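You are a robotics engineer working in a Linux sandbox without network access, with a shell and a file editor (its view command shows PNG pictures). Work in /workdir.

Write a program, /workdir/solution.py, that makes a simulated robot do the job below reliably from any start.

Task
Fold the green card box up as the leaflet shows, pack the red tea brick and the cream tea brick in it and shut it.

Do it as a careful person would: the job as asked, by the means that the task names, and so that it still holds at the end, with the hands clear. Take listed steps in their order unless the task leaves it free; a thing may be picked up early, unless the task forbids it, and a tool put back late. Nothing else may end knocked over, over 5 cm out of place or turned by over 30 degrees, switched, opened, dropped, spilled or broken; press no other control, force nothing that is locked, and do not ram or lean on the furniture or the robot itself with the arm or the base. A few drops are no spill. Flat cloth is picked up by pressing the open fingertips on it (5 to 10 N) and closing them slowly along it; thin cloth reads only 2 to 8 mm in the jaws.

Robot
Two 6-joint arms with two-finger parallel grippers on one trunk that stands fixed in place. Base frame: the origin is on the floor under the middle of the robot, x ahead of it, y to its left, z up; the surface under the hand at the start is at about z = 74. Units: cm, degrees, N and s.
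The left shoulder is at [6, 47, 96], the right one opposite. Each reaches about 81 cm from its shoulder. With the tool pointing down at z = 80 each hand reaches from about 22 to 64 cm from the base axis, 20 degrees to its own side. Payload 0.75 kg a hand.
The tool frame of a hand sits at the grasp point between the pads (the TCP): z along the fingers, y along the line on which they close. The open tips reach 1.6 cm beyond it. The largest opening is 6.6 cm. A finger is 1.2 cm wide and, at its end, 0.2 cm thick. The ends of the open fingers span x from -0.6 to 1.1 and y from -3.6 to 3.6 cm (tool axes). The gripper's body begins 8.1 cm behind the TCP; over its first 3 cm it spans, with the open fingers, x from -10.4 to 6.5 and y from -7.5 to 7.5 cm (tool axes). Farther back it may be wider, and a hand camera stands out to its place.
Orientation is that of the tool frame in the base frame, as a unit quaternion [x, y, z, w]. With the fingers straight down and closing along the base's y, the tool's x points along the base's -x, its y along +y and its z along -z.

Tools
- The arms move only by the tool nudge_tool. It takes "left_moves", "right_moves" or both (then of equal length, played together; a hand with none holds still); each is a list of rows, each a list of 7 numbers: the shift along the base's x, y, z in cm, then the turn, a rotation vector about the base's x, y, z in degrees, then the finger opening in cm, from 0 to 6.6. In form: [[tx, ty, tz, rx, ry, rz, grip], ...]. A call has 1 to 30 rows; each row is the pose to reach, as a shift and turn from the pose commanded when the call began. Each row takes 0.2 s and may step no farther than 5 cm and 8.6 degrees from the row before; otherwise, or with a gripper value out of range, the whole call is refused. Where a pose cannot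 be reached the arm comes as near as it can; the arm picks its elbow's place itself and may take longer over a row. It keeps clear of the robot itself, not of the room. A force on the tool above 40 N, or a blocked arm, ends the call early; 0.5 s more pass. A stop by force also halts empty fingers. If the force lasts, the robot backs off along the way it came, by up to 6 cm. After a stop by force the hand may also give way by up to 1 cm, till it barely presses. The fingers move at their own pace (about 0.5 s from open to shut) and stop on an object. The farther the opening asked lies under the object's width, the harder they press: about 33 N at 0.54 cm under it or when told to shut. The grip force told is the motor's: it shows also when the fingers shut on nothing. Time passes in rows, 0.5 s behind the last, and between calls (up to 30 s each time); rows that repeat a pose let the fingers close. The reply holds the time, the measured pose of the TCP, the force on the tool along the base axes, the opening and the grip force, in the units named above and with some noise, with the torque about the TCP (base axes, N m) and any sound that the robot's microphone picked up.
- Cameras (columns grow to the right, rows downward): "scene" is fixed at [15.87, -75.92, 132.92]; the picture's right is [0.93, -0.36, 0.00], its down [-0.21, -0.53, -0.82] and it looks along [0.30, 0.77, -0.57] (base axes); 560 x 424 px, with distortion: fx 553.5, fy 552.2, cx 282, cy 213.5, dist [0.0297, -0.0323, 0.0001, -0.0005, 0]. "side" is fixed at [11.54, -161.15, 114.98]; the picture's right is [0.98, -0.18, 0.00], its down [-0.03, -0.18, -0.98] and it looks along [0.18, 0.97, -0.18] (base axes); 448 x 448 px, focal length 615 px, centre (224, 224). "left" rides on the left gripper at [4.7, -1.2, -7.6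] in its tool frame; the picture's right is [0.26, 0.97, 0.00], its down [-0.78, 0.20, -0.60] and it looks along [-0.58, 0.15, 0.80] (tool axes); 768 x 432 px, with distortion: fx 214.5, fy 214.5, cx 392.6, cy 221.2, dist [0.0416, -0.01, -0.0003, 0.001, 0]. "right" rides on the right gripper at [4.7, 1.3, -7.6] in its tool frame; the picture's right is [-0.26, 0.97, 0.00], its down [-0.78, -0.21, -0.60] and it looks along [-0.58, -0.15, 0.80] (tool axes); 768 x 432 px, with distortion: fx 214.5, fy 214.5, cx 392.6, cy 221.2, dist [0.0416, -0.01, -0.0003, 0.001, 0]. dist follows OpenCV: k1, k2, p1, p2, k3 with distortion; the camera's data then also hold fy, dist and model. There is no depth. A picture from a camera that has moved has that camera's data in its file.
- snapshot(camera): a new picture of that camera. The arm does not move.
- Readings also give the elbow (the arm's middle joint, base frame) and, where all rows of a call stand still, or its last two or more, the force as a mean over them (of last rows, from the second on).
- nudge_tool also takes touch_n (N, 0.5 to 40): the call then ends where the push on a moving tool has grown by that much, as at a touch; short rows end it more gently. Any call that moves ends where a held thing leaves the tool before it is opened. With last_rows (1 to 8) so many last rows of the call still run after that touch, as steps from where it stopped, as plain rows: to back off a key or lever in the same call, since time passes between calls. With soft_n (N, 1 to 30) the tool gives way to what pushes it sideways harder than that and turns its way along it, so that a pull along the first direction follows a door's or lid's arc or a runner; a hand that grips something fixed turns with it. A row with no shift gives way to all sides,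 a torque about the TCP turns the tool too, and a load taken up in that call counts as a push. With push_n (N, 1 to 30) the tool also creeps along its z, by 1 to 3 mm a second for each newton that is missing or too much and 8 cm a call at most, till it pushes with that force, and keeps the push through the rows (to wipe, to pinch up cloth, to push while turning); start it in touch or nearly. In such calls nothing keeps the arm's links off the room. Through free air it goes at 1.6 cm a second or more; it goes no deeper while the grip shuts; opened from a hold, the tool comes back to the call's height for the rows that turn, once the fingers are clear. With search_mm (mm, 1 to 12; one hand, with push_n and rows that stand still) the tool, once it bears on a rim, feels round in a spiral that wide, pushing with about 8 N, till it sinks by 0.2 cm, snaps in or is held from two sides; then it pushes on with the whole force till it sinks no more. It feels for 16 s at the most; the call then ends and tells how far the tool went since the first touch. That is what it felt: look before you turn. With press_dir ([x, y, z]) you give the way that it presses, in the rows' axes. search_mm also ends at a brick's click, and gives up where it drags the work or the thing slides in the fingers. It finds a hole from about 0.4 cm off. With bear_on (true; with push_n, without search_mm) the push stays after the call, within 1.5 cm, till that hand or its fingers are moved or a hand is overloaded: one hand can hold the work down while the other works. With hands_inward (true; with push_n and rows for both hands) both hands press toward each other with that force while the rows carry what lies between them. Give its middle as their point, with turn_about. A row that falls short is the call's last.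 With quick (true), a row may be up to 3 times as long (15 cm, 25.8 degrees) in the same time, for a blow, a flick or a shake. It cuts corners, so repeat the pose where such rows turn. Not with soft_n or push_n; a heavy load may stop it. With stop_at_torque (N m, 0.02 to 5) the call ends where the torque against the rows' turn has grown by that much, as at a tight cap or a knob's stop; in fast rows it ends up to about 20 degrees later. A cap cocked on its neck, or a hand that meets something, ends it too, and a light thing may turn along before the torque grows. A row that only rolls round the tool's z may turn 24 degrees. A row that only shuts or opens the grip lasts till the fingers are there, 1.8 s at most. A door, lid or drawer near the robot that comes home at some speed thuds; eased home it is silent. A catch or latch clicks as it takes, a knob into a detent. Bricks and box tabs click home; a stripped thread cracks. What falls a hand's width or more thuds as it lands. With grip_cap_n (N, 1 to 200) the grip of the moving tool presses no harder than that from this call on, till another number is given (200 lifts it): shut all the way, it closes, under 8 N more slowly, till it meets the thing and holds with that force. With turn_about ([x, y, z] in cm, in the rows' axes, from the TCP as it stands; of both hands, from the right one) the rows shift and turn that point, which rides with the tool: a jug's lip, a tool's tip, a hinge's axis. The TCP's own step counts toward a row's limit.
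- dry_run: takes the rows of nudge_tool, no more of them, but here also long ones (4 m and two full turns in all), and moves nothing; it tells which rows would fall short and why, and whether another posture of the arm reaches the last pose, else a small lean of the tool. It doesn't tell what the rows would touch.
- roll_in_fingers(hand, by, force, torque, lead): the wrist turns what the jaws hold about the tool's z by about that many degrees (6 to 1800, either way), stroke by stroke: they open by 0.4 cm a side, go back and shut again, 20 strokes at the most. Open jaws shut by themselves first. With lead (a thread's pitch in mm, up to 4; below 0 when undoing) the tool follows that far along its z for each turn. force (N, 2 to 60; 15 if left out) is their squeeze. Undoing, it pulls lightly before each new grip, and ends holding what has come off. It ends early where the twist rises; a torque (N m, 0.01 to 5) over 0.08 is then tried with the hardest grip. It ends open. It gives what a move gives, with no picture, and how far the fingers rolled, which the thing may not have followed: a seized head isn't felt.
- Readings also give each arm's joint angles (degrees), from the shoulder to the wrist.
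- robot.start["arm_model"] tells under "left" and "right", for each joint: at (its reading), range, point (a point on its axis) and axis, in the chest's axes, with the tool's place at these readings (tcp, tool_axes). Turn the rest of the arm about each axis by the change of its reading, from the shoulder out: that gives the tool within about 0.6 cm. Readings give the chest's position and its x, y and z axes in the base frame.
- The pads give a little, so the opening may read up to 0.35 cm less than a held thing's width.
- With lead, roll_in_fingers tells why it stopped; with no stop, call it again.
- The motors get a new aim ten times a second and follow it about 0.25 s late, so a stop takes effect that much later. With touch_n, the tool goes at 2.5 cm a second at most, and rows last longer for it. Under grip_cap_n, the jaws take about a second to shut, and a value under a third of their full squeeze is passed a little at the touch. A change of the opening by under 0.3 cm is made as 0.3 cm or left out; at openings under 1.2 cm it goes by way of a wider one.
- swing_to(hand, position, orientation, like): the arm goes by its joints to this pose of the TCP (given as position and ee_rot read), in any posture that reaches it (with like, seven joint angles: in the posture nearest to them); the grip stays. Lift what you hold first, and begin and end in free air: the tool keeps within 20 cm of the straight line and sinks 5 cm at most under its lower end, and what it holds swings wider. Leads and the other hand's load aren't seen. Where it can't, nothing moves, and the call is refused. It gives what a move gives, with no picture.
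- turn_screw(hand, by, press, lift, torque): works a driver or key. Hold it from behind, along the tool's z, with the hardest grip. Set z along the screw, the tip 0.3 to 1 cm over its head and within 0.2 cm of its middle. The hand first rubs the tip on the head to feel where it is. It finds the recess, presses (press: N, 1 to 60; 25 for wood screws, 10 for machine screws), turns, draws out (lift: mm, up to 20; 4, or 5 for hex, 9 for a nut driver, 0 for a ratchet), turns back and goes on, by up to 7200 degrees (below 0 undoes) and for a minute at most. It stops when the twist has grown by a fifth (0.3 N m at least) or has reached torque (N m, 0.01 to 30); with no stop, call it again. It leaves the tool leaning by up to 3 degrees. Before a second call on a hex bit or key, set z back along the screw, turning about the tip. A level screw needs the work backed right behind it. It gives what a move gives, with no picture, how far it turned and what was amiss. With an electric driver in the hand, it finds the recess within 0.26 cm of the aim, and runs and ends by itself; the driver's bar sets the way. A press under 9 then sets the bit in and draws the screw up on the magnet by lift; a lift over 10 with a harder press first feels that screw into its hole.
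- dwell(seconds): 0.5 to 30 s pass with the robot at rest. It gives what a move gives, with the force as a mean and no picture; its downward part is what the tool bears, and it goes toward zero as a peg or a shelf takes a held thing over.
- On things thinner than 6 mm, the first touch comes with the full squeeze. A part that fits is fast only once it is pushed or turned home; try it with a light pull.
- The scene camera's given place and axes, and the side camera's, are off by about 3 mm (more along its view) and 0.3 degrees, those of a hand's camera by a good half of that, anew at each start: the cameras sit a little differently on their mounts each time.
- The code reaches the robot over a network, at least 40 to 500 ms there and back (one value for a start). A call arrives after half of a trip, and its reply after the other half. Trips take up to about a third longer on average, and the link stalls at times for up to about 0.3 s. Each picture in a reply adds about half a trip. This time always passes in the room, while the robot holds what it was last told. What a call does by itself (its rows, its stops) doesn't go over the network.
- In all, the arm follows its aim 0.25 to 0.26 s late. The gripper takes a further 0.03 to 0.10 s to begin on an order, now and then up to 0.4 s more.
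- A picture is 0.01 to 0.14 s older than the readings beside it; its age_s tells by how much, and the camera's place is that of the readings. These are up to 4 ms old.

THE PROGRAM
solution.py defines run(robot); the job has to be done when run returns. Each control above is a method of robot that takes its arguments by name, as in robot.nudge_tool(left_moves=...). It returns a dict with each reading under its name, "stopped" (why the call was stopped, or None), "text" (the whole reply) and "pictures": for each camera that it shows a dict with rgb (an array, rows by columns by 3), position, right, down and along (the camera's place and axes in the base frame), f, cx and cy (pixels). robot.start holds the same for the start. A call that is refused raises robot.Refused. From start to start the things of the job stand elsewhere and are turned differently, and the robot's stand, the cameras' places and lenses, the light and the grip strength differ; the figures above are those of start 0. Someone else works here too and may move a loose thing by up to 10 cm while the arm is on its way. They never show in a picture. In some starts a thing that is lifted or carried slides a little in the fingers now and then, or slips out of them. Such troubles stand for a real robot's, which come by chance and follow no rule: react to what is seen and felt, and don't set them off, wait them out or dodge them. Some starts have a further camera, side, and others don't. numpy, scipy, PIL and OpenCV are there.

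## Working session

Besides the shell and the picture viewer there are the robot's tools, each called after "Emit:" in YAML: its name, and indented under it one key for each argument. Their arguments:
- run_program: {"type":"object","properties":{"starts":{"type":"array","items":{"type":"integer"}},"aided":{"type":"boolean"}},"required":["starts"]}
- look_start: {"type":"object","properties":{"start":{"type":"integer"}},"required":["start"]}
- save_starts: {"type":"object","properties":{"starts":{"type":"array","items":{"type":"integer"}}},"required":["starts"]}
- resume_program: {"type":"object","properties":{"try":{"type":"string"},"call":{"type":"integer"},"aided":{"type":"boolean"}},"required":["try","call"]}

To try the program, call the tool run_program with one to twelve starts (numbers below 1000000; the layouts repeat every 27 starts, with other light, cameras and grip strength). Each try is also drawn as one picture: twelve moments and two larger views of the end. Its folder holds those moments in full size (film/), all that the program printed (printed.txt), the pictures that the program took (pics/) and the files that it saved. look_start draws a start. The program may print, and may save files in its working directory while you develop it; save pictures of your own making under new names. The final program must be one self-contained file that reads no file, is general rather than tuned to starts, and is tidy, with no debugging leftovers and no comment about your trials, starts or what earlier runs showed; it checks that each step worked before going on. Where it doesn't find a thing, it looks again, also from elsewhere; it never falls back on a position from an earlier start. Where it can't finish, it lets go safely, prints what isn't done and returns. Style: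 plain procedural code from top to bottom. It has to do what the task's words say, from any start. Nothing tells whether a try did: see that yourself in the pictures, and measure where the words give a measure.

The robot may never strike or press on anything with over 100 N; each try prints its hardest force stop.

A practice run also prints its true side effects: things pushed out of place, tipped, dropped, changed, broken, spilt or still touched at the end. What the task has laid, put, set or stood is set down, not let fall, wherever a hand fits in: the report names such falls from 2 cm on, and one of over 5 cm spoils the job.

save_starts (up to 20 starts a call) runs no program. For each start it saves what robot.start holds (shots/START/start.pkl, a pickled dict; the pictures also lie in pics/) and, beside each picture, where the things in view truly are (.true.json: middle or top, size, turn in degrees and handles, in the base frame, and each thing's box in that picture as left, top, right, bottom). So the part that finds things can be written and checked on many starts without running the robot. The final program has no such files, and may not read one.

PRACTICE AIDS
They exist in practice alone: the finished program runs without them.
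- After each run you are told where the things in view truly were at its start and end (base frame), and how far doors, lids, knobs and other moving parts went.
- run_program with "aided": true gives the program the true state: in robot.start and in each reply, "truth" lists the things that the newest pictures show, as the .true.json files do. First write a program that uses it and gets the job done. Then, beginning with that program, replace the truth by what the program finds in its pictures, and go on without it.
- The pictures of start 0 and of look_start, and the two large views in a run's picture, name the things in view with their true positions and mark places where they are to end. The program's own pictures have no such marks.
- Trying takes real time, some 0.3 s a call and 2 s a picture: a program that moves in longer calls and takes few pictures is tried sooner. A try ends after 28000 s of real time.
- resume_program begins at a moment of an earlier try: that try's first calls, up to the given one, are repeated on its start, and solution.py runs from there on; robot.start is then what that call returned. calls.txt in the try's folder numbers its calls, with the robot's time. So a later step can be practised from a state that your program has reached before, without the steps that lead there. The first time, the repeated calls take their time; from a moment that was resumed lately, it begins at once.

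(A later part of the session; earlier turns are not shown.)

```bash
cd /workdir && cat src/60_fold.py && cat dev/wrap.py dev/build.py dev/h.py
```

```text
# ---------------------------------------------------------------- folding panels that lie on the table

# panel: the middle of its crease, the way out to its edge, its width
STRIPS = {'flap': ((-23.8, 0), (-1, 0), 3.2), 'inner': ((11.36, 0), (1, 0), 4.39)}
for tag, sign in SIGN.items():
    STRIPS['side' + tag] = ((0, sign * 7.65), (0, sign), 4.15)
    STRIPS['wing' + tag] = ((-18.4, sign * 7.2), (0, sign), 3.35)
MOST_LEAN = 42


def slope(name):
    """The angle between a panel and the table."""
    return sum(X[ANGLE[part]] for part in (('front', 'top', 'inner') if name == 'inner' else (name,)))


def across(out, lean, style):
    """Tool axes with the jaws across a crease. The fingers lean inward, and tilt along the crease as the style says."""
    (cos, sin), (flip, tilt) = ray(lean), style
    opens = out * cos + EZ * sin
    return turn(opens * tilt) @ axes(out * sin - EZ * cos, flip * opens)


def corner(style):
    """How much lower than the middle of a tilted fingertip its corner lies."""
    return 0.5 * abs(np.sin(style[1] * RAD))


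def straddle(name, style, inset, lean, grip, lift=0.0):
    """Tool pose with one fingertip on the card inside a crease and the other, leaning up from it, outside."""
    (u, v), out, _ = STRIPS[name]
    out = toward(*out, 0)
    M = across(out, lean, style)
    height = CARD + lift + 0.2 * max(np.sin(lean * RAD), 0)
    return at(u, v, height) - out * inset - M @ tip_of(-style[0], grip) - across(out, lean, (1, 0))[:, 2] * corner(style), M, grip


def astride(name, style, angle, radius, grip):
    """Tool pose with the fingers on either face of a panel, their tips at a radius from its crease."""
    (u, v), out, _ = STRIPS[name]
    out, (cos, sin) = toward(*out, 0), ray(angle)
    M = across(out, angle - 90, style)
    return at(u, v, CARD / 2) + (out * cos + EZ * sin) * (radius + corner(style)) - M @ TIP, M, grip


def best_style(hand, way_for):
    """The way round of the jaws and the least tilt that leave a way room enough: that room, and the style."""
    best = None
    for tilt in (0, 10, -10, 18, -18, 25, -25, 32, -32):
        for flip in (1, -1):
            spare = min(room(hand, way_for((flip, tilt))), 1.5) - 0.02 * abs(tilt)
            best = (spare, (flip, tilt)) if best is None or spare > best[0] else best
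        if best[0] > 1.3 - 0.02 * abs(tilt):
            break
    return best


def fingertip(hand, side):
    p, M = tool(hand)
    return p + M @ tip_of(side, opening(hand))


def feel_flat_edge(hand, name, style, inset, grip):
    """Rolls on the outer fingertip, which stands on the table, till the inner one lands. Gives that lean."""
    lean, lowest = -(CARD / grip) / RAD - 3, np.inf
    for _ in range(9):
        ARM[hand]['spot'] = tip_of(0, grip)
        go(hand, *straddle(name, style, inset, lean, grip, -CARD - grip * np.sin(lean * RAD)), push=-EZ * 6)
        height = fingertip(hand, style[0])[2]
        if height > lowest + 0.025:
            break
        lean, lowest = lean + 1, min(lowest, height)
    return lean - max(height - lowest, 0) / grip / RAD


def prise(hand, name, style):
    """Grips from the card inside the crease to the panel's edge, and turns the hand up about the inner fingertip.

    The edge of a flat panel is held by friction alone, so once it is off the table the hand presses and grips harder.
    """
    (u, v), out, width = STRIPS[name]
    out, rest, flip = toward(*out, 0), max(slope(name), 0), style[0]
    flat = rest < 4
    inset = min(5.8 - width * np.cos(rest * RAD), 1.2 + rest / 16, 2.4)
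    lean, span = -5.5 if flat else -1, inset + width * np.cos(rest * RAD)

    def turned(first, last, count):
        return [(*straddle(name, style, inset, angle, np.interp(angle, (lean, MOST_LEAN), (span - 0.2, width)))[:2], None)
                for angle in np.linspace(first, last, count + 1)[1:]]

    go(hand, *straddle(name, style, inset, lean, span + 0.7, width * np.sin(rest * RAD) + 0.9), pace=2.0)
    settle(hand)
    lean = feel_flat_edge(hand, name, style, inset, span + 0.7) - 0.8 if flat else lean - 0.45
    press = -EZ * (24 if flat else 18)
    ARM[hand]['spot'] = tip_of(-flip * (0.6 if flat else 1), span)
    go(hand, *straddle(name, style, inset, lean, span + 0.7), push=-EZ * 4, rest=0)
    go(hand, push=press, rest=0)
    go(hand, *straddle(name, style, inset, lean, span - 0.2)[:2], width - 1.4, push=press - out * 3, grip_cap_n=12, rest=3)
    ARM[hand]['spot'] = tip_of(-flip, span)
    caught=(opening(hand), round(float(fingertip(hand,flip)[2]-fingertip(hand,-flip)[2]),2))  # dev
    if flat:
        follow(hand, turned(lean, lean + 4, 2), rest=0)
        go(hand, push=press - EZ * np.clip(26 - NOW['reply'][hand + '_ft_force'][2], 0, 11) - out * 4)
        follow(hand, turned(lean + 4, 17, 7), rest=0, grip_cap_n=(15, 19, 17)[NOW['tries'] % 3])
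    follow(hand, turned(17, MOST_LEAN, 5) if flat else turned(lean, MOST_LEAN, 9), spin=6, push=-EZ * 18 - out * 3)
    note(hand, f'prise {name} rest {rest:.0f} a {inset:.1f} lean {lean:.1f} span {span:.2f} got {caught}->{opening(hand)} f {NOW["reply"][hand+"_finger_force"]}', name)  # dev
    inset = (at(u, v, 0) - fingertip(hand, -flip)) @ out
    way = [straddle(name, style, inset, *step) for step in np.linspace((MOST_LEAN, opening(hand)), (30, 6.2), 5)]
    go(hand, *way[0], push=-EZ * 8, grip_cap_n=200, rest=0)
    follow(hand, way[1:], push=-EZ * 4, rest=0)
    follow(hand, [straddle(name, style, inset, 30, 6.2, 0.5)], push=(0, 0, 0), rest=0)
    follow(hand, [straddle(name, style, inset, 30, 6.2, 5), over(name, style)], pace=2.0, spin=7)


def over(name, style):
    return straddle(name, style, 3.0, 0, 6.6, 6)


def bending(name, style, inset, angle):
    """Tool pose with one fingertip planted inside a crease and the other on the panel's outer face."""
    radius, (cos, sin) = 0.62 * min(STRIPS[name][2], inset), ray(angle)
    span, height = inset + radius * cos + sin * CARD / 2, radius * sin - (1 + cos) * CARD / 2
    return straddle(name, style, inset, np.arctan2(height, span) / RAD, min(np.hypot(span, height), 6.6))


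def bend(hand, name, style, goal):
    """Turns a raised panel on about its crease, well past upright, since it springs back."""
    rest, width = slope(name), STRIPS[name][2]
    inset = min(width + 0.6, 5.9 - width * np.cos(rest * RAD))
    go(hand, *straddle(name, style, inset, 5, 6.6, 4), pace=2.0)
    settle(hand, 0.2)
    ARM[hand]['spot'] = tip_of(-style[0], 4)
    go(hand, *straddle(name, style, inset, 5, 6.6), push=-EZ * 3, rest=0)
    go(hand, push=-EZ * 14, rest=0)
    follow(hand, [bending(name, style, inset, angle) for angle in np.linspace(rest, goal, 14)],
           pace=0.4, push=-EZ * 18, rest=3)
    note(hand, f'bend {name} rest {rest:.0f} g {opening(hand)} f {NOW["reply"][hand+"_finger_force"]} tips {local(fingertip(hand,-style[0]))} {local(fingertip(hand,style[0]))} want {goal}', name)  # dev
    NOW['robot'].dwell(seconds=10)
    follow(hand, [bending(name, style, inset, angle) for angle in np.linspace(goal, 0.6 * goal - 5, 6)[1:]]
           + [straddle(name, style, inset, 12, 6.6)], push=-EZ * 5, rest=0)
    go(hand, *straddle(name, style, inset, 12, 6.6, 0.5), push=(0, 0, 0), rest=0)
    follow(hand, [straddle(name, style, inset, 12, 6.6, 4.5), over(name, style)], pace=2.0, spin=7)


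def strip_way(name, style):
    return [straddle(name, style, inset, lean, 5) for inset, lean in ((1.2, -5), (1.2, 20), (2.7, MOST_LEAN), (4.2, 30))]


def plan_strip(name):
    """The room there is for folding a panel up, and the style and the hand that have most."""
    (u, v), out, width = STRIPS[name]
    landing = at(u, v, 0) + np.outer((-4.5, width + 1.2), toward(*out, 0))
    ground = min(on_table(landing).min(), gap_to_things(landing[1:]) - 1)
    if ground < 0:
        return ground, None, None
    plans = [(*best_style(hand, lambda style: strip_way(name, style)), hand) for hand in HANDS]
    spare, style, hand = max(plans, key=lambda plan: plan[0])
    return min(spare - 0.015 * abs(style[1]), ground + 0.5), style, hand


def work_strip(name, goal):
    """Lifts a panel, or bends it on to a goal once it stands high enough for that."""
    arrange(lambda: plan_strip(name)[0], LID_POSE if hangs_on(name, 'lid') else (40, 13, -50))
    _, style, hand = plan_strip(name)
    park(other(hand))
    approach(hand, lambda: over(name, style))
    NOW['tries'] += 1
    low = slope(name) < (46 if NOW['tries'] < 8 else 37)
    try:
        if low:
            prise(hand, name, style)
        else:
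            NOW['bends'] += 1
            bend(hand, name, style, goal)
    finally:
        expect({name: slope(name) + 22 if low else 0.55 * goal})
        doubt(slice(0, 3), 0.9)
    look(hand)
    for _ in range(0 if slope(name) < 46 else 3):
        before = X[:3].copy(), slope(name)
        expect({name: slope(name)}, 20)
        look(hand, False)
        if apart(X[:3], before[0]) < 0.8 and abs(slope(name) - before[1]) < 5:
            break


def fold_strip(name, goal, enough):
    """Bends a panel up to a goal, so that it springs back to about enough; each further bend gains less."""
    NOW.update(tries=0, bends=0)
    till(lambda: slope(name) >= enough + 3 - 3 * NOW['bends'], lambda: work_strip(name, goal), 14, f'the {name} is not up')


def fold_sides():
    for name in sorted(('side+', 'side-'), key=lambda name: -plan_strip(name)[0]):
        fold_strip(name, 150, 78)
import sys; sys.path.insert(0,'/workdir/dev')
import h
def run(robot): h.run(h.Rec(robot))
"""builds the single file from src/"""
import glob,re,sys
parts=[]
for f in sorted(glob.glob('/workdir/src/*.py')):
    parts.append(''.join(l for l in open(f) if not l.rstrip().endswith('# dev')).strip('\n'))
out=sys.argv[1] if sys.argv[1:] else '/workdir/solution.py'
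open(out,'w').write('\n\n\n'.join(parts)+'\n')
"""dev harness: loads src/*.py into one namespace"""
import sys,glob,pickle,time; sys.path.insert(0,'/workdir/dev')
for _f in sorted(glob.glob('/workdir/src/*.py')): exec(compile(open(_f).read(),_f,'exec'))
from rec import Rec,read,unpack,pack
import lib
np.set_printoptions(precision=2,suppress=True,linewidth=200)
TN={'front':'front wall','top':'wall top','inner':'inner wall','back':'back wall','lid':'lid','flap':'lid flap'}
for m,w in (('+','right'),('-','left')): TN.update({'side'+m:w+' side','front ear'+m:w+' front ear','back ear'+m:w+' back ear','wing'+m:w+' lid wing'})
SHORT={n:n.replace('front ear','fe').replace('back ear','be').replace('side','s').replace('wing','w') for n in NAMES}
def true_state(truth,x=None):
    """box state from truth (nan where not listed)"""
    th=lib.tstate(truth); s=np.full(17,np.nan)
    for n,t in TN.items():
        if t in th: s[ANGLE[n]]=th[t]['now']
    P=[(PANELS[n][1],th[TN[n]]['pivot']) for n in ('front','back','side+','side-') if TN[n] in th]
    if '' in th: P.append(((0,0),th['']['centre']))
    if len(P)>=2:
        a=np.array([complex(*p[0]) for p in P]); b=np.array([complex(*p[1][:2]) for p in P])
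        r=((b-b.mean())*(a-a.mean()).conj()).sum(); r/=abs(r); c=b.mean()-r*a.mean(); s[:3]=c.real,c.imag,np.degrees(np.angle(r))
    return s,(th['']['tilt'],th['']['centre'][2]) if '' in th else None
def fmt(s): return f"({s[0]:.2f},{s[1]:.2f},{s[2]:.1f}) "+' '.join(f"{SHORT[n]}={s[ANGLE[n]]:.0f}" for n in NAMES[1:] if abs(s[ANGLE[n]])>=1.5)
def peek(tag='',cams=('scene',),use=False):
    s=np.full(17,np.nan); t=None
    for c in cams:
        r=NOW['robot'].snapshot(camera=c); s1,t1=true_state(r['truth']); s=np.where(np.isnan(s),s1,s); t=t or t1
    print(f"#{NOW['robot'].n} {tag} TRUE",fmt(s),'' if t is None or (t[0]==0 and t[1]<74.25) else f'tilt {t}')
    if use: X[:17]=np.where(np.isnan(s),X[:17],s)
    return s
def local(p): return turn(EZ*X[2]).T@(p-at(0,0,0))
def tell(h,tag=''):
    p,M=tool(h); a=aimed(h); B=turn(EZ*X[2]).T; r=NOW['reply']
    print(f"#{NOW['robot'].n} {tag} {h[0]} tcp {local(p)} miss {B@(p-a[0])} rot {(B@turn_of(M@a[1].T)).round(1)} F {(B@r[h+'_ft_force']).round(0)} g {r[h+'_grip_width']} {r[h+'_finger_force']}",r['stopped'] or '')
def draw(view,state,sc=1):
    im=cv2.resize(np.ascontiguousarray(view['rgb'][:,:,::-1]),None,fx=sc,fy=sc,interpolation=cv2.INTER_CUBIC); m=cv2.resize(view['hidden'],None,fx=sc,fy=sc)
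    im[(m>0)&(cv2.erode(m,np.ones((3,3),'u1'))==0)]=(255,128,0)
    _,pix,nor,_=edges_in_view(view,state,np.ones(len(NAMES),bool))
    if len(pix):
        off,found=find_edges(view,pix,nor,np.full(len(pix),3.0))
        for p,ok in zip((pix+0.5)*sc-0.5,found&(abs(off)<1.2)): cv2.circle(im,(int(p[0]*16),int(p[1]*16)),16,(255,0,255) if ok else (0,0,255),-1,cv2.LINE_AA,4)
    return im
import copy
def snap_state(): return copy.deepcopy((X,COV.astype('f8'),ARM,{k:(pack(v) if k=='reply' else v) for k,v in NOW.items() if k not in ('robot','view','views','floor')},BRICKS))
def set_state(st):
    X[:],COV[:]=st[:2]
    for h in HANDS: ARM[h].clear(); ARM[h].update({'unsure':np.eye(6)*0.2,**copy.deepcopy(st[2][h])})
    NOW.update(copy.deepcopy(st[3])); NOW.setdefault('floor',np.array([[-99.,0]])); NOW.setdefault('locked',set()); BRICKS.clear(); BRICKS.update(copy.deepcopy(st[4]) if st[4:] else {})
def mark(name):
    n=NOW['robot'].n; print(f'== mark {name} call {n}')
    with open('marks.pkl','ab') as f: pickle.dump((name,n,snap_state()),f)
def restore(robot,run,name):
    _,n,st=[m for m in read(run,'marks.pkl') if (m[0]==name if isinstance(name,str) else m[1]<=name)][-1]
    n=n if isinstance(name,str) else name
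    set_state(st); NOW['robot']=Rec(robot,n)
_send=send
def ang(name,cam='left'):
    r=NOW['robot'].snapshot(camera=cam); s=true_state(r['truth'])[0]; X[:17]=np.where(np.isnan(s),X[:17],s); return s[ANGLE[name]]
def note(hand,text,name=None):
    if name:
        r=NOW['robot'].snapshot(camera=hand); t=true_state(r['truth'])[0]; text+=" is "+"/".join(f"{t[ANGLE[n]]:.0f}" for n in (('front','top','inner') if name=='inner' else (name,)))
    print(f"#{NOW['robot'].n}",text)
def heard(): return [l for l in NOW['reply']['text'].split('\n') if any(w in l for w in ('sound','click','hear','thud','micro'))]
def offline(run,name):
    _,n,st=[m for m in read(run,'marks.pkl') if (m[0]==name if isinstance(name,str) else m[1]<=name)][-1]; set_state(st)

# ---- new dev hooks
def send(*a,**k):
    try: _send(*a,**k)
    finally:
        with open('marks.pkl','ab') as f: pickle.dump((NOW['robot'].n,NOW['robot'].n,snap_state()),f)

def report(hand,found):
    tr=NOW['robot'].last.get('truth'); m,n=NOW['fit']; out=f"#{NOW['robot'].n} {hand[0]} {'ok' if found else 'MISS'} {m.sum():.0f}/{n.sum():.0f}"
    if NOW.get('unmet') and found: out+=' unmet '+','.join(SHORT[k] for k in NOW['unmet'])
    if unknown(): out+=' unk '+','.join(SHORT[k] for k in unknown())
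    if tr:
        s,t=true_state(tr); d=X[:17]-s; d[2]=wrap(d[2])
        out+=f" d({d[0]:.1f},{d[1]:.1f},{d[2]:.1f}) "+' '.join(f"{SHORT[k]}={s[ANGLE[k]]:.0f}"+(f"[{X[ANGLE[k]]:.0f}]" if abs(d[ANGLE[k]])>2.5 else '') for k in NAMES[1:] if abs(s[ANGLE[k]])>=2 or abs(d[ANGLE[k]])>2.5)
        if t and (t[0]>0 or t[1]>74.25): out+=f' tilt {t}'
    else: out+=' '+fmt(X)
    print(out)
def report_brick(colour,score,place):
    tr=[t for t in NOW['robot'].last.get('truth',[]) if t['name']=='tea brick']; out=f"#{NOW['robot'].n} brick {colour} {score:.2f} {np.array(place).round(1)}"
    if tr:
        t=min(tr,key=lambda t:np.hypot(t['centre'][0]-place[0],t['centre'][1]-place[1])); out+=f" d({place[0]-t['centre'][0]:.1f},{place[1]-t['centre'][1]:.1f},{(place[2]-t['yaw']+90)%180-90:.0f})"
    print(out)
def note(hand,text,name=None):
    if name and 'truth' in NOW['robot'].start:
        r=NOW['robot'].snapshot(camera=hand); t,tl=true_state(r['truth']); text+=" is "+"/".join(f"{t[ANGLE[n]]:.0f}" for n in {'inner':WALL,'lid':('back','lid','flap')}.get(name,(name,)))
        if tl and tl[0]>2: text+=f' tilt {tl[0]}'
    print(f"#{NOW['robot'].n}",text)
DEV={}
def dev_steps(steps):
    if 'resume' in DEV: restore(NOW['robot'].rb,*DEV['resume'])
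    if 'then' in DEV: DEV['then']()
    names=[n for n,_ in steps]; find=lambda w:[k for k,n in enumerate(names) if w in n][0]
    return steps[find(DEV.get('first','find')):find(DEV.get('last','shut'))+1]

# ---- quiet logging: everything goes to log.txt in the try's folder when run on the robot
import builtins,os
_seen={}
def print(*a,**k):
    if 'robot' in NOW and hasattr(NOW['robot'],'rb') and not DEV.get('loud'):
        with open('log.txt','a') as f: builtins.print(*a,file=f,**k)
        if str(a[0]).startswith('Stopped'): builtins.print(*a)
    else: builtins.print(*a,**k)
def report(hand,found):
    tr=NOW['robot'].last.get('truth'); m,n=NOW['fit']; out=f"#{NOW['robot'].n} {hand[0]} {'' if found else 'MISS '}{m.sum():.0f}/{n.sum():.0f}"
    if NOW.get('unmet') and found: out+=' unmet '+','.join(SHORT[k] for k in NOW['unmet'])
    if unknown(): out+=' unk '+','.join(SHORT[k] for k in unknown())
    s,t=true_state(tr) if tr else (X[:17].copy(),None)
    d=X[:17]-s; d[2]=wrap(d[2])
    if tr and np.abs((d[:3]-_seen.get('d',0))*[1,1,0.3]).max()>0.2: out+=f" d({d[0]:.1f},{d[1]:.1f},{d[2]:.1f})"; _seen['d']=d[:3]
    if apart(X[:3],_seen.get('pose',0))>0.7: out+=f" at({X[0]:.1f},{X[1]:.1f},{X[2]:.0f})"; _seen['pose']=X[:3].copy()
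    for k in NAMES[1:]:
        now=np.array([s[ANGLE[k]],X[ANGLE[k]]])
        if not np.isnan(now[0]) and np.abs(now-_seen.get(k,0)).max()>2.5:
            out+=f" {SHORT[k]}={now[0]:.0f}"+(f"[{now[1]:.0f}]" if abs(now[0]-now[1])>2.5 else ''); _seen[k]=now
    if t and (t[0]>1 or t[1]>74.3): out+=f' tilt {t}'
    print(out)
```

```bash
cd /workdir && cat src/10_base.py src/20_arm.py src/30_box.py
```

```text
"""Folds the green card box as the leaflet shows, packs the two tea bricks and shuts it.

Lengths are in cm, angles in degrees, forces in N.  Places on the box are given as (u, v, h):
u toward its front wall, v along that wall, h above the table.
"""
import contextlib
import functools
import itertools
import re

import cv2
import numpy as np
from scipy.ndimage import maximum_filter1d
from scipy.spatial.transform import Rotation

TABLE = 74.0
HANDS = ('left', 'right')
EX, EY, EZ = np.eye(3)
RAD = np.pi / 180

# What is known: box pose and crease angles, each arm's joint offsets, each camera's mounting error.
BOX = slice(0, 17)
OFFSET = {'left': slice(17, 23), 'right': slice(23, 29)}
MOUNT = {name: slice(29 + 6 * k, 35 + 6 * k) for k, name in enumerate(('left', 'right', 'scene', 'side'))}
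X = np.zeros(53)
COV = np.zeros((53, 53))
NOW = {}
ARM = {hand: {} for hand in HANDS}
BRICKS = {}  # colour: x, y and angle of a brick that lies on the table


class GiveUp(Exception):
    """A step that could not be done."""


class Jam(Exception):
    """A move that ended early."""


# ---------------------------------------------------------------- geometry

def unit(v):
    return np.asarray(v, float) / np.linalg.norm(v)


def turn(vector):
    return cv2.Rodrigues(np.asarray(vector, float) * RAD)[0]


def turn_of(M):
    return Rotation.from_matrix(M).as_rotvec() / RAD


def wrap(angle):
    return (angle + 180) % 360 - 180


def heading(angle):
    return np.array([np.cos(angle * RAD), np.sin(angle * RAD), 0.0])


def ray(angle):
    return heading(angle)[:2]


def axes(along, jaws):
    """Tool axes with the fingers along one direction, closing as near as can be along the other."""
    z = unit(along)
    y = unit(jaws - z * (jaws @ z))
    return np.column_stack([np.cross(y, z), y, z])


def leaning(azimuth, tilt, roll=0):
    """Fingers tilted from straight down toward an azimuth; at roll 0 the camera is on the low side."""
    return turn(EZ * azimuth) @ turn(-EY * tilt) @ np.diag([-1.0, 1, -1]) @ turn(EZ * roll)


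# ---------------------------------------------------------------- the arms

UPPER_ARM, FOREARM, HAND, ELBOW_SET = 30.59, 30.0, 20.0, 11.31
STIFFNESS = np.array([90, 310, 280, 75, 105, 23]) * RAD   # N m a degree
FRICTION = np.array([0.17, 0.75, 0.48, 0.08, 0.08, 0.25])  # degrees that a joint trails its command
JOINT_LOW = np.array([-170, -95, 20, -150, 12, -168])
JOINT_HIGH = np.array([170, 64, 160, 150, 120, 168])
WRIST_TO_TOOL = np.array([[0, 0, 1.0], [0, 1, 0], [-1, 0, 0]])


def joints(hand, p, M):
    """Joint angles for a tool pose; beyond reach they are those of the stretched arm."""
    w = p - HAND * M[:, 2] - ARM[hand]['shoulder']
    out, far = np.hypot(w[0], w[1]), min(np.linalg.norm(w), UPPER_ARM + FOREARM - 1e-3)
    waist = np.arctan2(w[1], w[0]) / RAD
    rise = np.arctan2(w[2], out) + np.arccos((UPPER_ARM ** 2 + far ** 2 - FOREARM ** 2) / (2 * UPPER_ARM * far))
    pitch = np.arctan2(w[2] - UPPER_ARM * np.sin(rise), out - UPPER_ARM * np.cos(rise)) / RAD
    shoulder = 90 - rise / RAD - ELBOW_SET
    N = (turn(EZ * waist) @ turn(-EY * pitch)).T @ M @ WRIST_TO_TOOL.T
    wrist = np.array([np.arctan2(N[1, 0], -N[2, 0]), np.arccos(np.clip(N[0, 0], -1, 1)), np.arctan2(N[0, 1], N[0, 2])])
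    return np.r_[waist, shoulder, 90 - pitch - shoulder, wrist / RAD]


def chain(hand, q):
    """Tool pose, and each joint's axis and a point on it."""
    shoulder = ARM[hand]['shoulder']
    A = turn(EZ * q[0])
    elbow = shoulder + UPPER_ARM * (A @ turn(EY * (q[1] + ELBOW_SET)))[:, 2]
    B = A @ turn(EY * (q[1] + q[2] - 90)) @ turn(EX * q[3])
    wrist = elbow + FOREARM * B[:, 0]
    M = B @ turn(EY * q[4]) @ turn(EX * q[5]) @ WRIST_TO_TOOL
    return (wrist + HAND * M[:, 2], M, np.array([EZ, A[:, 1], A[:, 1], B[:, 0], B[:, 1], M[:, 2]]),
            np.array([shoulder, shoulder, elbow, wrist, wrist, wrist]))


def margin(hand, way):
    """Degrees left to the nearest joint limit along a way through (place, axes, ...)."""
    q = np.unwrap([joints(hand, p, M) for p, M, *_ in way], period=360, axis=0)
    return min((q - JOINT_LOW).min(), (JOINT_HIGH - q).min())


def give(hand, q, force):
    """How far the joints yield when the pushing spot of the tool pushes with a force."""
    p, M, axis, point = chain(hand, q)
    return np.cross(axis, p + M @ ARM[hand]['spot'] - point) @ force / 100 / STIFFNESS


def sag(hand, q):
    _, M, _, point = chain(hand, q)
    out = (point[[2, 3]] - point[0]) @ heading(q[0])
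    hand_out = out[1] + 10 * M[:, 2] @ heading(q[0])
    return np.array([0, 0.018 * out[0] + 0.015 * hand_out, 0.018 * (hand_out - out[0]), 0, 0, 0])


def read_joints(hand):
    reply = NOW['reply']
    return joints(hand, np.array(reply[hand + '_position']), Rotation.from_quat(reply[hand + '_ee_rot']).as_matrix())


def tool(hand):
    """Where the tool truly is."""
    return chain(hand, read_joints(hand) + X[OFFSET[hand]])[:2]


def opening(hand):
    return NOW['reply'][hand + '_grip_width']


def forget_command(hand):
    """Takes up the pose where the arm stands as the one aimed at."""
    q = read_joints(hand)
    ARM[hand].update(aim=q, slack=np.zeros(6), trim=np.zeros(6), push=np.zeros(3),
                     command=chain(hand, q - sag(hand, q))[:2], unsure=np.diag([0.5] * 3 + [0.8] * 3) ** 2)


def recall_command(hand):
    """After a move through free air: corrects the copy kept of the commanded pose by where the arm came to."""
    arm = ARM[hand]
    (p, M), read = arm['command'], read_joints(hand)
    q = joints(hand, p, M)
    _, _, axis, point = chain(hand, q)
    change = np.linalg.inv(np.vstack([np.cross(axis, p - point).T * RAD, M.T @ axis.T]))
    noise = np.diag(0.25 + FRICTION * (1.3 - np.abs(arm['slack']))) ** 2
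    gain = arm['unsure'] @ change.T @ np.linalg.inv(change @ arm['unsure'] @ change.T + noise)
    step = gain @ wrap(read - q - sag(hand, read) + FRICTION * arm['slack'])
    arm['command'] = p + step[:3], M @ turn(step[3:])
    arm['unsure'] = arm['unsure'] - gain @ change @ arm['unsure'] + np.diag([0.02] * 3 + [0.04] * 3) ** 2


def command_for(hand, q, push):
    """The pose to command so that the arm, with its sag and friction, comes to q and pushes as asked."""
    arm = ARM[hand]
    load = give(hand, q, push)
    step = q - arm['aim'] + load - give(hand, q, arm['push'])
    arm['slack'] = np.clip(arm['slack'] + step / 0.06, -1, 1)
    arm['aim'], arm['push'] = q, push
    slack = np.where(arm['slack'] * load < -0.1, 0, arm['slack'])
    return chain(hand, q + load + arm['trim'] + FRICTION * slack - sag(hand, q))[:2]


def send(hand, poses, carrying=False, **options):
    """Plays a list of (place, axes, opening)."""
    arm = ARM[hand]
    while poses:
        p0, M0 = arm['command']
        rows = [[float(value) for value in (*(p - p0), *turn_of(M @ M0.T), np.clip(grip, 0, 6.6))]
                for p, M, grip in poses[:30]]
        reply = NOW['reply'] = NOW['robot'].nudge_tool(**{hand + '_moves': rows}, **options)
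        NOW['clicks'] += ''.join(re.findall('heard:.*', reply['text'])).count('click')
        p, M, arm['grip'] = poses[len(rows) - 1]
        arm['command'] = p, M
        lost = re.search(r'row (\d+).*left the tool', reply['stopped'] or '')
        if lost and not carrying:
            kept = {key: arm[key] for key in ('aim', 'slack', 'push')}
            forget_command(hand)
            arm.update(kept)
            poses = poses[min(int(lost[1]), len(poses) - 1):]
            poses = between((*arm['command'], poses[0][2]), poses[0], 4.8, 8.4) + poses[1:]
        elif reply['stopped'] or 'out of reach' in reply['text']:
            forget_command(hand)
            raise Jam(reply['stopped'] or 'out of reach')
        else:
            poses = poses[30:]


def between(a, b, pace, spin):
    """Evenly spaced (place, axes, opening) from just after a up to b."""
    rotation = turn_of(b[1] @ a[1].T)
    count = int(np.ceil(max(np.linalg.norm(b[0] - a[0]) / pace, np.linalg.norm(rotation) / spin, 1)))
    return [(a[0] + (b[0] - a[0]) * f, turn(rotation * f) @ a[1], a[2] + (b[2] - a[2]) * f)
            for f in np.arange(1, count + 1) / count]


def aimed(hand):
    """The true pose and the opening that were last aimed at."""
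    return (*chain(hand, ARM[hand]['aim'] + X[OFFSET[hand]])[:2], ARM[hand]['grip'])


def run_joints(hand, path, push=None, rest=1, **options):
    """Runs along a list of (true joint angles, opening) while the push goes over to the new one."""
    arm = ARM[hand]
    old, new = arm['push'], arm['push'] if push is None else np.asarray(push, float)
    poses = [(*arm['command'], arm['grip'])]
    for k, (q, grip) in enumerate(path):
        force = old + (new - old) * (k + 1) / len(path)
        poses += between(poses[-1], (*command_for(hand, q - X[OFFSET[hand]], force), grip), 4.8, 8.4)
    send(hand, poses[1:] + poses[-1:] * rest, **options)


def follow(hand, way, pace=1.5, spin=5.0, **options):
    """Runs in straight lines through true (place, axes, opening); None keeps the one before."""
    poses = [aimed(hand)]
    for stop in way:
        stop = [old if new is None else new for old, new in zip(poses[-1], stop)]
        lowest = min((stop[0] + stop[1] @ tip_of(side, max(stop[2], 0)))[2] for side in (1, -1))
        stop[0] = stop[0] + EZ * max(TABLE - 0.12 - lowest, 0)
        poses += between(poses[-1], stop, pace, spin)
    run_joints(hand, [(joints(hand, p, M), grip) for p, M, grip in poses[1:]], **options)


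def go(hand, p=None, M=None, grip=None, **options):
    follow(hand, [(p, M, grip)], **options)


def shift(hand, by, **options):
    go(hand, aimed(hand)[0] + by, **options)


def settle(hand, within=0.12, tries=3):
    """Corrects the command till the tool stands where it was aimed; each joint comes in again from the same side."""
    arm = ARM[hand]
    for _ in range(tries):
        goal, (p, M) = aimed(hand), tool(hand)
        error = wrap(arm['aim'] - read_joints(hand))
        if np.linalg.norm(goal[0] - p) < within and np.linalg.norm(turn_of(goal[1] @ M.T)) < 8 * within:
            return
        if np.abs(error).max() > 3:
            forget_command(hand)
            go(hand, *goal)
            continue
        arm['trim'] = np.clip(arm['trim'] + error, -2.5, 2.5)
        q, back = joints(hand, *goal[:2]), np.where(arm['slack'] < 0, 0.3, -0.3)
        run_joints(hand, [(q + back * f, goal[2]) for f in (1, 1, 0.5, 0)])


def begin(robot):
    start = robot.start
    NOW.update(robot=robot, reply=start, clicks=0, tucks=0, locked=set(), edge=(0, -np.inf), leaflet=(EX * 999, 0))
    BRICKS.clear()
    for hand in HANDS:
        ARM[hand].update(shoulder=np.array(start['chest position']) + start['arm_model'][hand]['point'][1], grip=6.6,
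                         spot=np.zeros(3))
        forget_command(hand)
    X[:] = 0
    COV[:] = np.diag(np.r_[np.full(17, 0.1), [0.7, 0.6, 0.7, 1.5, 1.0, 1.8] * 2,
                           ([0.17] * 3 + [0.18] * 3) * 2, ([0.4] * 3 + [0.3] * 3) * 2] ** 2)


# ---------------------------------------------------------------- the box

CARD = 0.27


def both_sides(half):
    return half + [(u, -v) for u, v in reversed(half)]


# name: panel it hangs on, a point of its crease, the crease's axis, its outline on the flat blank
PANELS = {
    'base': (None, None, None, both_sides([(-6.9, 7.68), (6.92, 7.68)])),
    'front': ('base', (6.92, 0), (0, -1), both_sides([(6.92, 7.7), (11.02, 7.7)])),
    'top': ('front', (11.02, 0), (0, -1), both_sides([(11.02, 7.7), (11.3, 7.7), (11.3, 7.35), (11.7, 7.35)])),
    'inner': ('top', (11.7, 0), (0, -1),
              both_sides([(11.7, 7.35), (15.75, 7.1), (15.75, 5.9), (16.05, 5.8), (16.05, 2.6), (15.75, 2.5)])),
    'back': ('base', (-6.9, 0), (0, 1), both_sides([(-11.01, 7.65), (-6.9, 7.65)])),
    'lid': ('back', (-11.01, 0), (0, 1), both_sides([(-23.8, 7.25), (-11.01, 7.25)])),
    'flap': ('lid', (-23.8, 0), (0, 1), both_sides([(-27.0, 5.55), (-23.8, 6.7)]))}
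SIGN = {'+': 1, '-': -1}
for tag, sign in SIGN.items():
    for name, parent, crease, axis, outline in (
            ('side', 'base', (0, 7.65), (sign, 0), [(-6.57, 7.65), (-6.57, 11.8), (6.57, 11.8), (6.57, 7.65)]),
            ('front ear', 'side' + tag, (6.57, 7.65), (0, -1),
             [(6.57, 8.0), (6.57, 11.6), (10.2, 11.6), (12.05, 10.55), (12.05, 8.0)]),
            ('back ear', 'side' + tag, (-6.57, 7.65), (0, 1),
             [(-11.32, 7.95), (-11.32, 10.55), (-9.3, 11.6), (-6.57, 11.6), (-6.57, 7.95)]),
            ('wing', 'lid', (-11.01, 7.2), (sign, 0),
             [(-23.0, 7.2), (-21.75, 10.55), (-15.1, 10.55), (-13.8, 9.9), (-12.7, 9.1), (-11.9, 8.27), (-11.45, 7.2)])):
        PANELS[name + tag] = (parent, (crease[0], sign * crease[1]), axis, [(u, sign * v) for u, v in outline][::sign])
NAMES = list(PANELS)
ANGLE = {name: 2 + k for k, name in enumerate(NAMES) if k}
SLOTS = [[(6.27, sign * 2.4), (6.67, sign * 2.4), (6.67, sign * 6.0), (6.27, sign * 6.0)][::sign] for sign in (1, -1)]


def panel_frames(state):
    """For each panel the turn and shift that take (u, v, 0) of the flat blank to its place."""
    turns, shifts = [turn(EZ * state[2])], [np.array([state[0], state[1], TABLE + CARD / 2])]
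    for name in NAMES[1:]:
        parent, crease, axis, _ = PANELS[name]
        k, crease = NAMES.index(parent), np.array([*crease, 0.0])
        fold = turn(np.array([*axis, 0.0]) * state[ANGLE[name]])
        shifts.append(shifts[k] + turns[k] @ (crease - fold @ crease))
        turns.append(turns[k] @ fold)
    return np.array(turns), np.array(shifts)


def state_with(angles):
    state = X.copy()
    for crease in angles:
        state[ANGLE[crease]] = angles[crease]
    return state


def on_panel(name, spot, angles=()):
    """A spot of the flat blank where it would be with some creases at other angles, and its panel's axes."""
    turns, shifts = panel_frames(state_with(angles))
    k = NAMES.index(name)
    return turns[k] @ [*spot, 0] + shifts[k], turns[k]


def at(u, v, h):
    """A place given from the middle of the box's base."""
    return np.array([X[0], X[1], TABLE]) + toward(u, v, h)


def toward(u, v, h):
    return turn(EZ * X[2]) @ np.array([u, v, h], float)


def inside(outline, points):
    a = np.array(outline)
    b = np.roll(a, -1, 0)
    x, y = points[:, :1], points[:, 1:2]
    rise = np.where(b[:, 1] == a[:, 1], 1e-9, b[:, 1] - a[:, 1])
    crossed = ((a[:, 1] > y) != (b[:, 1] > y)) & (x < a[:, 0] + (y - a[:, 1]) * (b[:, 0] - a[:, 0]) / rise)
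    return crossed.sum(1) % 2 == 1


def hangs_on(name, other):
    return name is not None and (name == other or hangs_on(PANELS[name][0], other))


def borders(name):
    """The straight pieces of a panel's outline: their starts, their runs, and which of them are creases."""
    outlines = [np.array(outline) for outline in [PANELS[name][3]] + (SLOTS if name == 'base' else [])]
    starts = np.vstack(outlines)
    runs = np.vstack([np.roll(outline, -1, 0) - outline for outline in outlines])
    beyond = starts + runs / 2 + 0.08 * runs[:, ::-1] * [-1, 1] / np.linalg.norm(runs, axis=1, keepdims=True)
    joined = [PANELS[other][3] for other in NAMES if PANELS[other][0] == name or PANELS[name][0] == other]
    return starts, runs, np.any([inside(outline, beyond) for outline in joined], axis=0)


def edge_points(step=0.45):
    """Points along all outlines, on both faces of the card: their panel, their place on it, the outline's direction."""
    rows = []
    for k, (starts, runs, _) in enumerate(BORDERS):
        for start, run in zip(starts, runs):
            count = int(np.linalg.norm(run) / step)
            rows += [[k, *(start + run * (n + 0.5) / count), face * CARD / 2, *unit(run), 0]
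                     for n in range(count) for face in (1, -1)]
    rows = np.array(rows)
    return rows[:, 0].astype(int), rows[:, 1:4], rows[:, 4:]


def outline_points(state):
    turns, shifts = panel_frames(state)
    return np.einsum('nij,nj->ni', turns[EDGE_PANEL], EDGE_POINT) + shifts[EDGE_PANEL]


def cast(frames, eye, rays):
    """How far rays from an eye go till they meet the card, and whether they meet green there: cut edges are brown."""
    far, green = np.full(len(rays), np.inf), np.zeros(len(rays), bool)
    for own, shift, (starts, runs, creases) in zip(*frames, BORDERS):
        origin, d = (eye - shift) @ own, rays @ own + 1e-9
        w = starts - origin[:2]
        det = d[:, :1] * runs[:, 1] - d[:, 1:2] * runs[:, 0]
        t, f = (w[:, 0] * runs[:, 1] - w[:, 1] * runs[:, 0]) / det, (w[:, 0] * d[:, 1:2] - w[:, 1] * d[:, :1]) / det
        crosses = (f >= 0) & (f < 1) & (t > 0)
        face = (np.sign(origin[2]) * CARD / 2 - origin[2]) / d[:, 2:]
        on_face = (face > 0) & ((crosses & (t > face)).sum(1, keepdims=True) % 2 == 1)
        hits = np.hstack([np.where(crosses & (np.abs(origin[2] + t * d[:, 2:]) <= CARD / 2), t, np.inf),
                          np.where(on_face, face, np.inf)])
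        nearer = hits.min(1) < far
        far[nearer], green[nearer] = hits.min(1)[nearer], np.r_[creases, True][hits[nearer].argmin(1)]
    return far, green


BORDERS = [borders(name) for name in NAMES]
EDGE_PANEL, EDGE_POINT, EDGE_RUN = edge_points()
MOVED_BY = np.array([[hangs_on(name, other) for other in NAMES[1:]] for name in NAMES])
```

```bash
cd /workdir && cat src/45_room.py src/50_moves.py; grep -h "flap" runs/089_start*/log.txt | grep -E "prise|bend|flap=" | head -0; for d in runs/089_start*; do echo $d $(awk '/mark fold the wings/,/mark raise/' $d/log.txt | grep -E "prise flap|bend flap|flap=" | sed -E 's/.*(prise flap rest [0-9]+|bend flap rest [0-9]+|flap=[0-9]+).*/\1;/' | tr '\n' ' '); done
```

```text
# ---------------------------------------------------------------- keeping clear

PLATE = np.array([17.0, 83.0])  # how far ahead and how high the robot's own stand reaches
BODY = np.array([[(-1.5, -4.0, -8.1), (3.0, 4.0, -4.5)], [(-3.0, -7.5, -11.0), (3.0, 7.5, -8.1)],
                 [(-3.0, -4.0, -23.0), (3.0, 4.0, -11.0)], [(-10.4, -2.5, -14.5), (-3.0, 2.5, -8.6)],
                 [(3.0, -2.8, -12.0), (6.5, 2.8, -7.4)]])
BODY_POINTS = np.array([point for low, high in BODY for point in block(*np.linspace(low, high, 3).T)])
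SHUT_FINGERS = np.array([[(-0.5, -1.0, -1.0), (1.4, 1.0, 0.5)], [(-1.0, -1.8, -3.0), (2.1, 1.8, -1.0)],
                         [(-1.4, -2.5, -8.1), (3.0, 2.5, -3.0)]])
TIP = np.array([0.35, 0.0, 1.74])  # the fingers' ends in tool axes, when shut
BRICK = np.array([9.0, 4.4, 1.7])


def other(hand):
    return HANDS[1 - HANDS.index(hand)]


def tip_of(side, grip):
    """The end of one finger's inner face, in tool axes."""
    return TIP + EY * side * grip / 2


def tips(way):
    return np.array([p + M @ tip_of(side, grip) for p, M, grip in way for side in (1, -1)])


def gap_to_hand(pose, points, fingers=True):
    """How far the nearest of some points is from a gripper's body, or from that and its fingers."""
    boxes = np.vstack([BODY, SHUT_FINGERS + np.outer((-1, 1), EY) * pose[2] / 2]) if fingers else BODY
    local = ((points - pose[0]) @ pose[1])[:, None]
    return np.linalg.norm(local - np.clip(local, boxes[:, 0], boxes[:, 1]), axis=2).min(initial=99)


def gap_to_brick(brick, points):
    """How far the nearest of some points is from a brick on the table."""
    local = np.abs((points - [*brick[:2], TABLE]) @ turn(EZ * brick[2]))
    return np.linalg.norm(np.maximum(local - BRICK * [0.5, 0.5, 1], 0), axis=1).min()


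def gap_to_things(points, but=None):
    """How far the nearest of some points is from the leaflet and the bricks."""
    return min([gap_to_leaflet(points).min()] + [gap_to_brick(BRICKS[colour], points) for colour in BRICKS if colour != but])


def raised_card(angles=()):
    """Points along the edges of the card that stand up from the table, with some creases at other angles."""
    points = outline_points(state_with(angles))[::3]
    return points[points[:, 2] > TABLE + 1]


def forearm(hand, pose):
    return np.linspace(*chain(hand, joints(hand, *pose[:2]))[3][2:4], 7)


def gap_between(hand, pose, other_pose):
    """How far apart the two arms are."""
    poses = {hand: pose, other(hand): other_pose}
    bodies = [np.vstack([poses[name][0] + BODY_POINTS @ poses[name][1].T, tips([poses[name]])]) for name in HANDS]
    links = [forearm(name, poses[name]) for name in HANDS]
    return min(np.linalg.norm(links[0][:, None] - links[1], axis=2).min() - 7,
               *(min(gap_to_hand(poses[name], bodies[1 - k], False), gap_to_hand(poses[name], links[1 - k], False) - 3.5)
                 for k, name in enumerate(HANDS)))


def gaps_to_fixtures(way):
    """What a way has to spare toward the robot's stand, the table and the leaflet."""
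    points = np.vstack([p + BODY_POINTS @ M.T for p, M, _ in way])
    return [np.linalg.norm(np.maximum(points[:, ::2] - PLATE, 0), axis=1).min() - 2.2, points[:, 2].min() - TABLE - 0.8,
            gap_to_leaflet(np.vstack([points, tips(way)])).min() - 1.5]


def room(hand, way, other_way=()):
    """What a way of (place, axes, opening) has to spare, in cm or in pairs of degrees; below 0 it will not do."""
    spare = [margin(hand, way) / 2, *gaps_to_fixtures(way)]
    if min(spare) > 0:
        spare += [gap_between(hand, pose, other_pose) - 2.5 for pose in way for other_pose in other_way]
    return min(spare)


def gaps(hand, pose, card):
    """What a pose in free air has to spare toward each kind of thing."""
    return np.array([*gaps_to_fixtures([pose]), gap_between(hand, pose, aimed(other(hand))) - 2.5,
                     gap_to_hand(pose, card) - 1.5, tips([pose])[:, 2].min() - TABLE - 3])
# ---------------------------------------------------------------- getting about and looking

EYE, SIGHT = np.array([4.7, 0.0, -7.6]), np.array([-0.34, 0.0, 0.94])  # a hand's camera and its clearest view
DETOURS = ((0, 0), (4, 0), (9, 2), (15, 5), (6, 12), (14, 22))  # up, and back toward the shoulder


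def own_way(hand, p):
    """The azimuth from a hand's shoulder to a place."""
    d = p - ARM[hand]['shoulder']
    return np.arctan2(d[1], d[0]) / RAD


def travel(hand, p, M, grip):
    """Goes through free air by the joints, with a detour where the straight way is tighter than its ends."""
    card, start, goal, best = raised_card(), aimed(hand), (p, M, grip), (-np.inf, None)
    enough = np.minimum(np.minimum(gaps(hand, start, card), gaps(hand, goal, card)), 1.5) - 0.3
    for detours in sorted(itertools.product(DETOURS, DETOURS), key=np.sum):
        stops = [joints(hand, p + EZ * up - heading(own_way(hand, p)) * back, M)
                 for (p, M, _), (up, back) in zip((start, start, goal, goal), ((0, 0), *detours, (0, 0)))]
        stops[0], stops[1:3] = ARM[hand]['aim'] + X[OFFSET[hand]], np.clip(stops[1:3], JOINT_LOW, JOINT_HIGH)
        path = [q for a, b in zip(stops, stops[1:])
                for q in np.linspace(a, b, 1 + int(np.ceil((np.abs(b - a) / [3, 3, 4, 7, 7, 8]).max())))[1:]] or stops[-1:]
        grips = np.linspace(start[2], grip, len(path) + 1)[1:]
        spare = np.inf
        for q, width in zip(path, grips):
            spare = min(spare, (gaps(hand, (*chain(hand, q)[:2], width), card) - enough).min())
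            if spare < best[0]:
                break
        else:
            best = spare, list(zip(path, grips))
        if best[0] >= 0:
            break
    if best[0] < 0: print(f'tight travel {hand} {best[0]:.1f}')  # dev
    ARM[hand]['trim'] = np.zeros(6)
    run_joints(hand, best[1], push=(0, 0, 0))
    recall_command(hand)


def park(hand):
    p = np.array([30, 32 if hand == 'left' else -32, TABLE + 27])
    pose = p, leaning(own_way(hand, p), 0), 6.6
    if not is_at(hand, pose):
        travel(hand, *pose)


def let_go(hand):
    """Stops pushing, opens the fingers a little and draws them back into free air."""
    p, M, grip = aimed(hand)
    if gaps(hand, (p, M, grip), raised_card())[4:].min() < 0:
        go(hand, grip=min(opening(hand) + 1.2, 6.6), push=(0, 0, 0), grip_cap_n=200)
        shift(hand, EZ * 2 - M[:, 2] * 5)


def viewpoints(hand, target, distance=22):
    """Poses from which a hand's camera sees a place, each from another side."""
    card = raised_card()
    for skew, roll, usual in ((0, 0, 0), (-25, 80, 20), (25, -80, 20), (0, 150, 20), (0, -150, 20)):
        for tilt, far in sorted(itertools.product(range(-20, 46, 5), (0, 4, 9)), key=lambda way: abs(way[0] - usual) + 3 * way[1]):
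            M = leaning(own_way(hand, target) + skew, tilt, roll)
            pose = target - M @ (EYE + SIGHT * (distance + far)), M, 6.6
            if margin(hand, [pose]) > 3 and gaps(hand, pose, card).min() > 1:
                yield pose
                break


def expect(angles, spread=25):
    """Notes at about which angles some creases should now be."""
    for name in angles:
        k = ANGLE[name]
        X[k], COV[k], COV[:, k] = angles[name], 0, 0
        COV[k, k] = spread ** 2


def unknown():
    return [name for name in ANGLE if COV[ANGLE[name], ANGLE[name]] > 6 ** 2]


def springy():
    """The creases that are bent and free to move."""
    return {name for name in ANGLE if X[ANGLE[name]] > 3} - NOW['locked']


def look(hand, here=True):
    """Finds the box and the creases in doubt with a hand's camera: from where it is, then from other sides."""
    doubt(slice(0, 3), (0.4, 0.4, 1.2))
    doubt(OFFSET[hand], 0.1)
    doubt([ANGLE[name] for name in springy()], 1.5)
    middles = [on_panel(name, np.mean(PANELS[name][3], 0))[0] for name in unknown()]
    doubted, seen = set(), False
    for pose in itertools.chain([None] * here, viewpoints(hand, np.mean(middles or [at(0, 0, 0)], 0))):
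        if pose:
            travel(hand, *pose)
        found = update(take(hand), *((14, 45) if pose else (4, 9)))
        report(hand, found)  # dev
        if found:
            unmet = {name for name in springy() - doubted for part in NOW['unmet'] if hangs_on(part, name)}
            expect({name: X[ANGLE[name]] for name in unmet}, 15)
            doubted, seen = doubted | unmet, True
            if not unknown():
                return
    if not seen:
        expect({name: X[ANGLE[name]] for name in springy()}, 10)
        find_box(overview())
        report(hand, True)  # dev


def is_at(hand, pose):
    p, M, _ = aimed(hand)
    return np.linalg.norm(p - pose[0]) < 1.5 and np.linalg.norm(turn_of(M @ pose[1].T)) < 5


def approach(hand, pose_for):
    """Goes to a pose that is given by the box's place, and checks that place from there."""
    if not is_at(hand, pose_for()):
        travel(hand, *pose_for())
        before = X[:3].copy()
        look(hand)
        if apart(X[:3], before) > 3:
            raise Jam('the box has been moved')
    if not is_at(hand, pose_for()):
        travel(hand, *pose_for())


def till(done, step, tries, what):
    """Repeats a step till it has worked; after a move that ended early, and half way, the hands let go and look anew."""
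    for attempt in range(tries):
        if done():
            return
        try:
            if attempt == tries // 2 + 1:
                look_anew()
            if not done():
                step()
        except Jam as jam:
            print('JAM', NOW['robot'].n, what, jam)  # dev
            look_anew()
    if not done():
        raise GiveUp(what)


def look_anew():
    back_off()
    look('left', False)
    find_bricks()


def back_off():
    for move in (let_go, park):
        for hand in HANDS:
            with contextlib.suppress(Jam):
                move(hand)


def overview():
    """Pictures of the whole table, from both hands and from the fixed camera."""
    views = []
    park('right')
    for hand, side in zip(HANDS, (-1, 1)):
        for azimuth in (62 * side, 40 * side):
            travel(hand, ARM[hand]['shoulder'] + heading(azimuth) * 36 + EZ * 6, leaning(azimuth, 10), 6.6)
            views.append(take(hand))
        park(hand)
    return [take('scene')] + views


def survey():
    """Finds the card, the table's edge, the leaflet and the bricks, and learns how far off the arms' readings are."""
    views = overview()
    for view in views[1:]:
        sight_fingertips(view)
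    X[:3] = USUAL
    find_box(views)
    for view in views:
        doubt(slice(0, 3), 0.3)
        update(view)
    for hand in HANDS[::-1]:
        map_table(views)
        find_leaflet(views)
        for pose in itertools.islice(viewpoints(hand, at(-4, 0, 0)), 3):
            travel(hand, *pose)
            found = update(take(hand), 14, 45)
            report(hand, found)  # dev
        park(hand)
    for colour in ('red', 'cream'):
        seek_brick(colour, views)
runs/089_start100 prise flap rest 0; flap=17; prise flap rest 17; flap=60;
runs/089_start103 prise flap rest 0; flap=18; prise flap rest 18; flap=63;
runs/089_start106 prise flap rest 0; flap=19; prise flap rest 19; flap=64;
runs/089_start109 prise flap rest 0; flap=16; prise flap rest 16; flap=65;
runs/089_start112 prise flap rest 0; flap=18; prise flap rest 18; flap=65;
runs/089_start115 prise flap rest 0; flap=15; prise flap rest 15; flap=60;
runs/089_start120 prise flap rest 0; flap=19; prise flap rest 19; flap=66;
runs/089_start123 prise flap rest 0; flap=18; prise flap rest 18; flap=66;
runs/089_start125 prise flap rest 0; flap=17; prise flap rest 17; flap=59;
runs/089_start128 prise flap rest 0; flap=14; prise flap rest 14; flap=51;
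runs/089_start129 prise flap rest 0; flap=18; prise flap rest 18; flap=64;
runs/089_start134 prise flap rest 0; flap=15; prise flap rest 15; flap=51;
```

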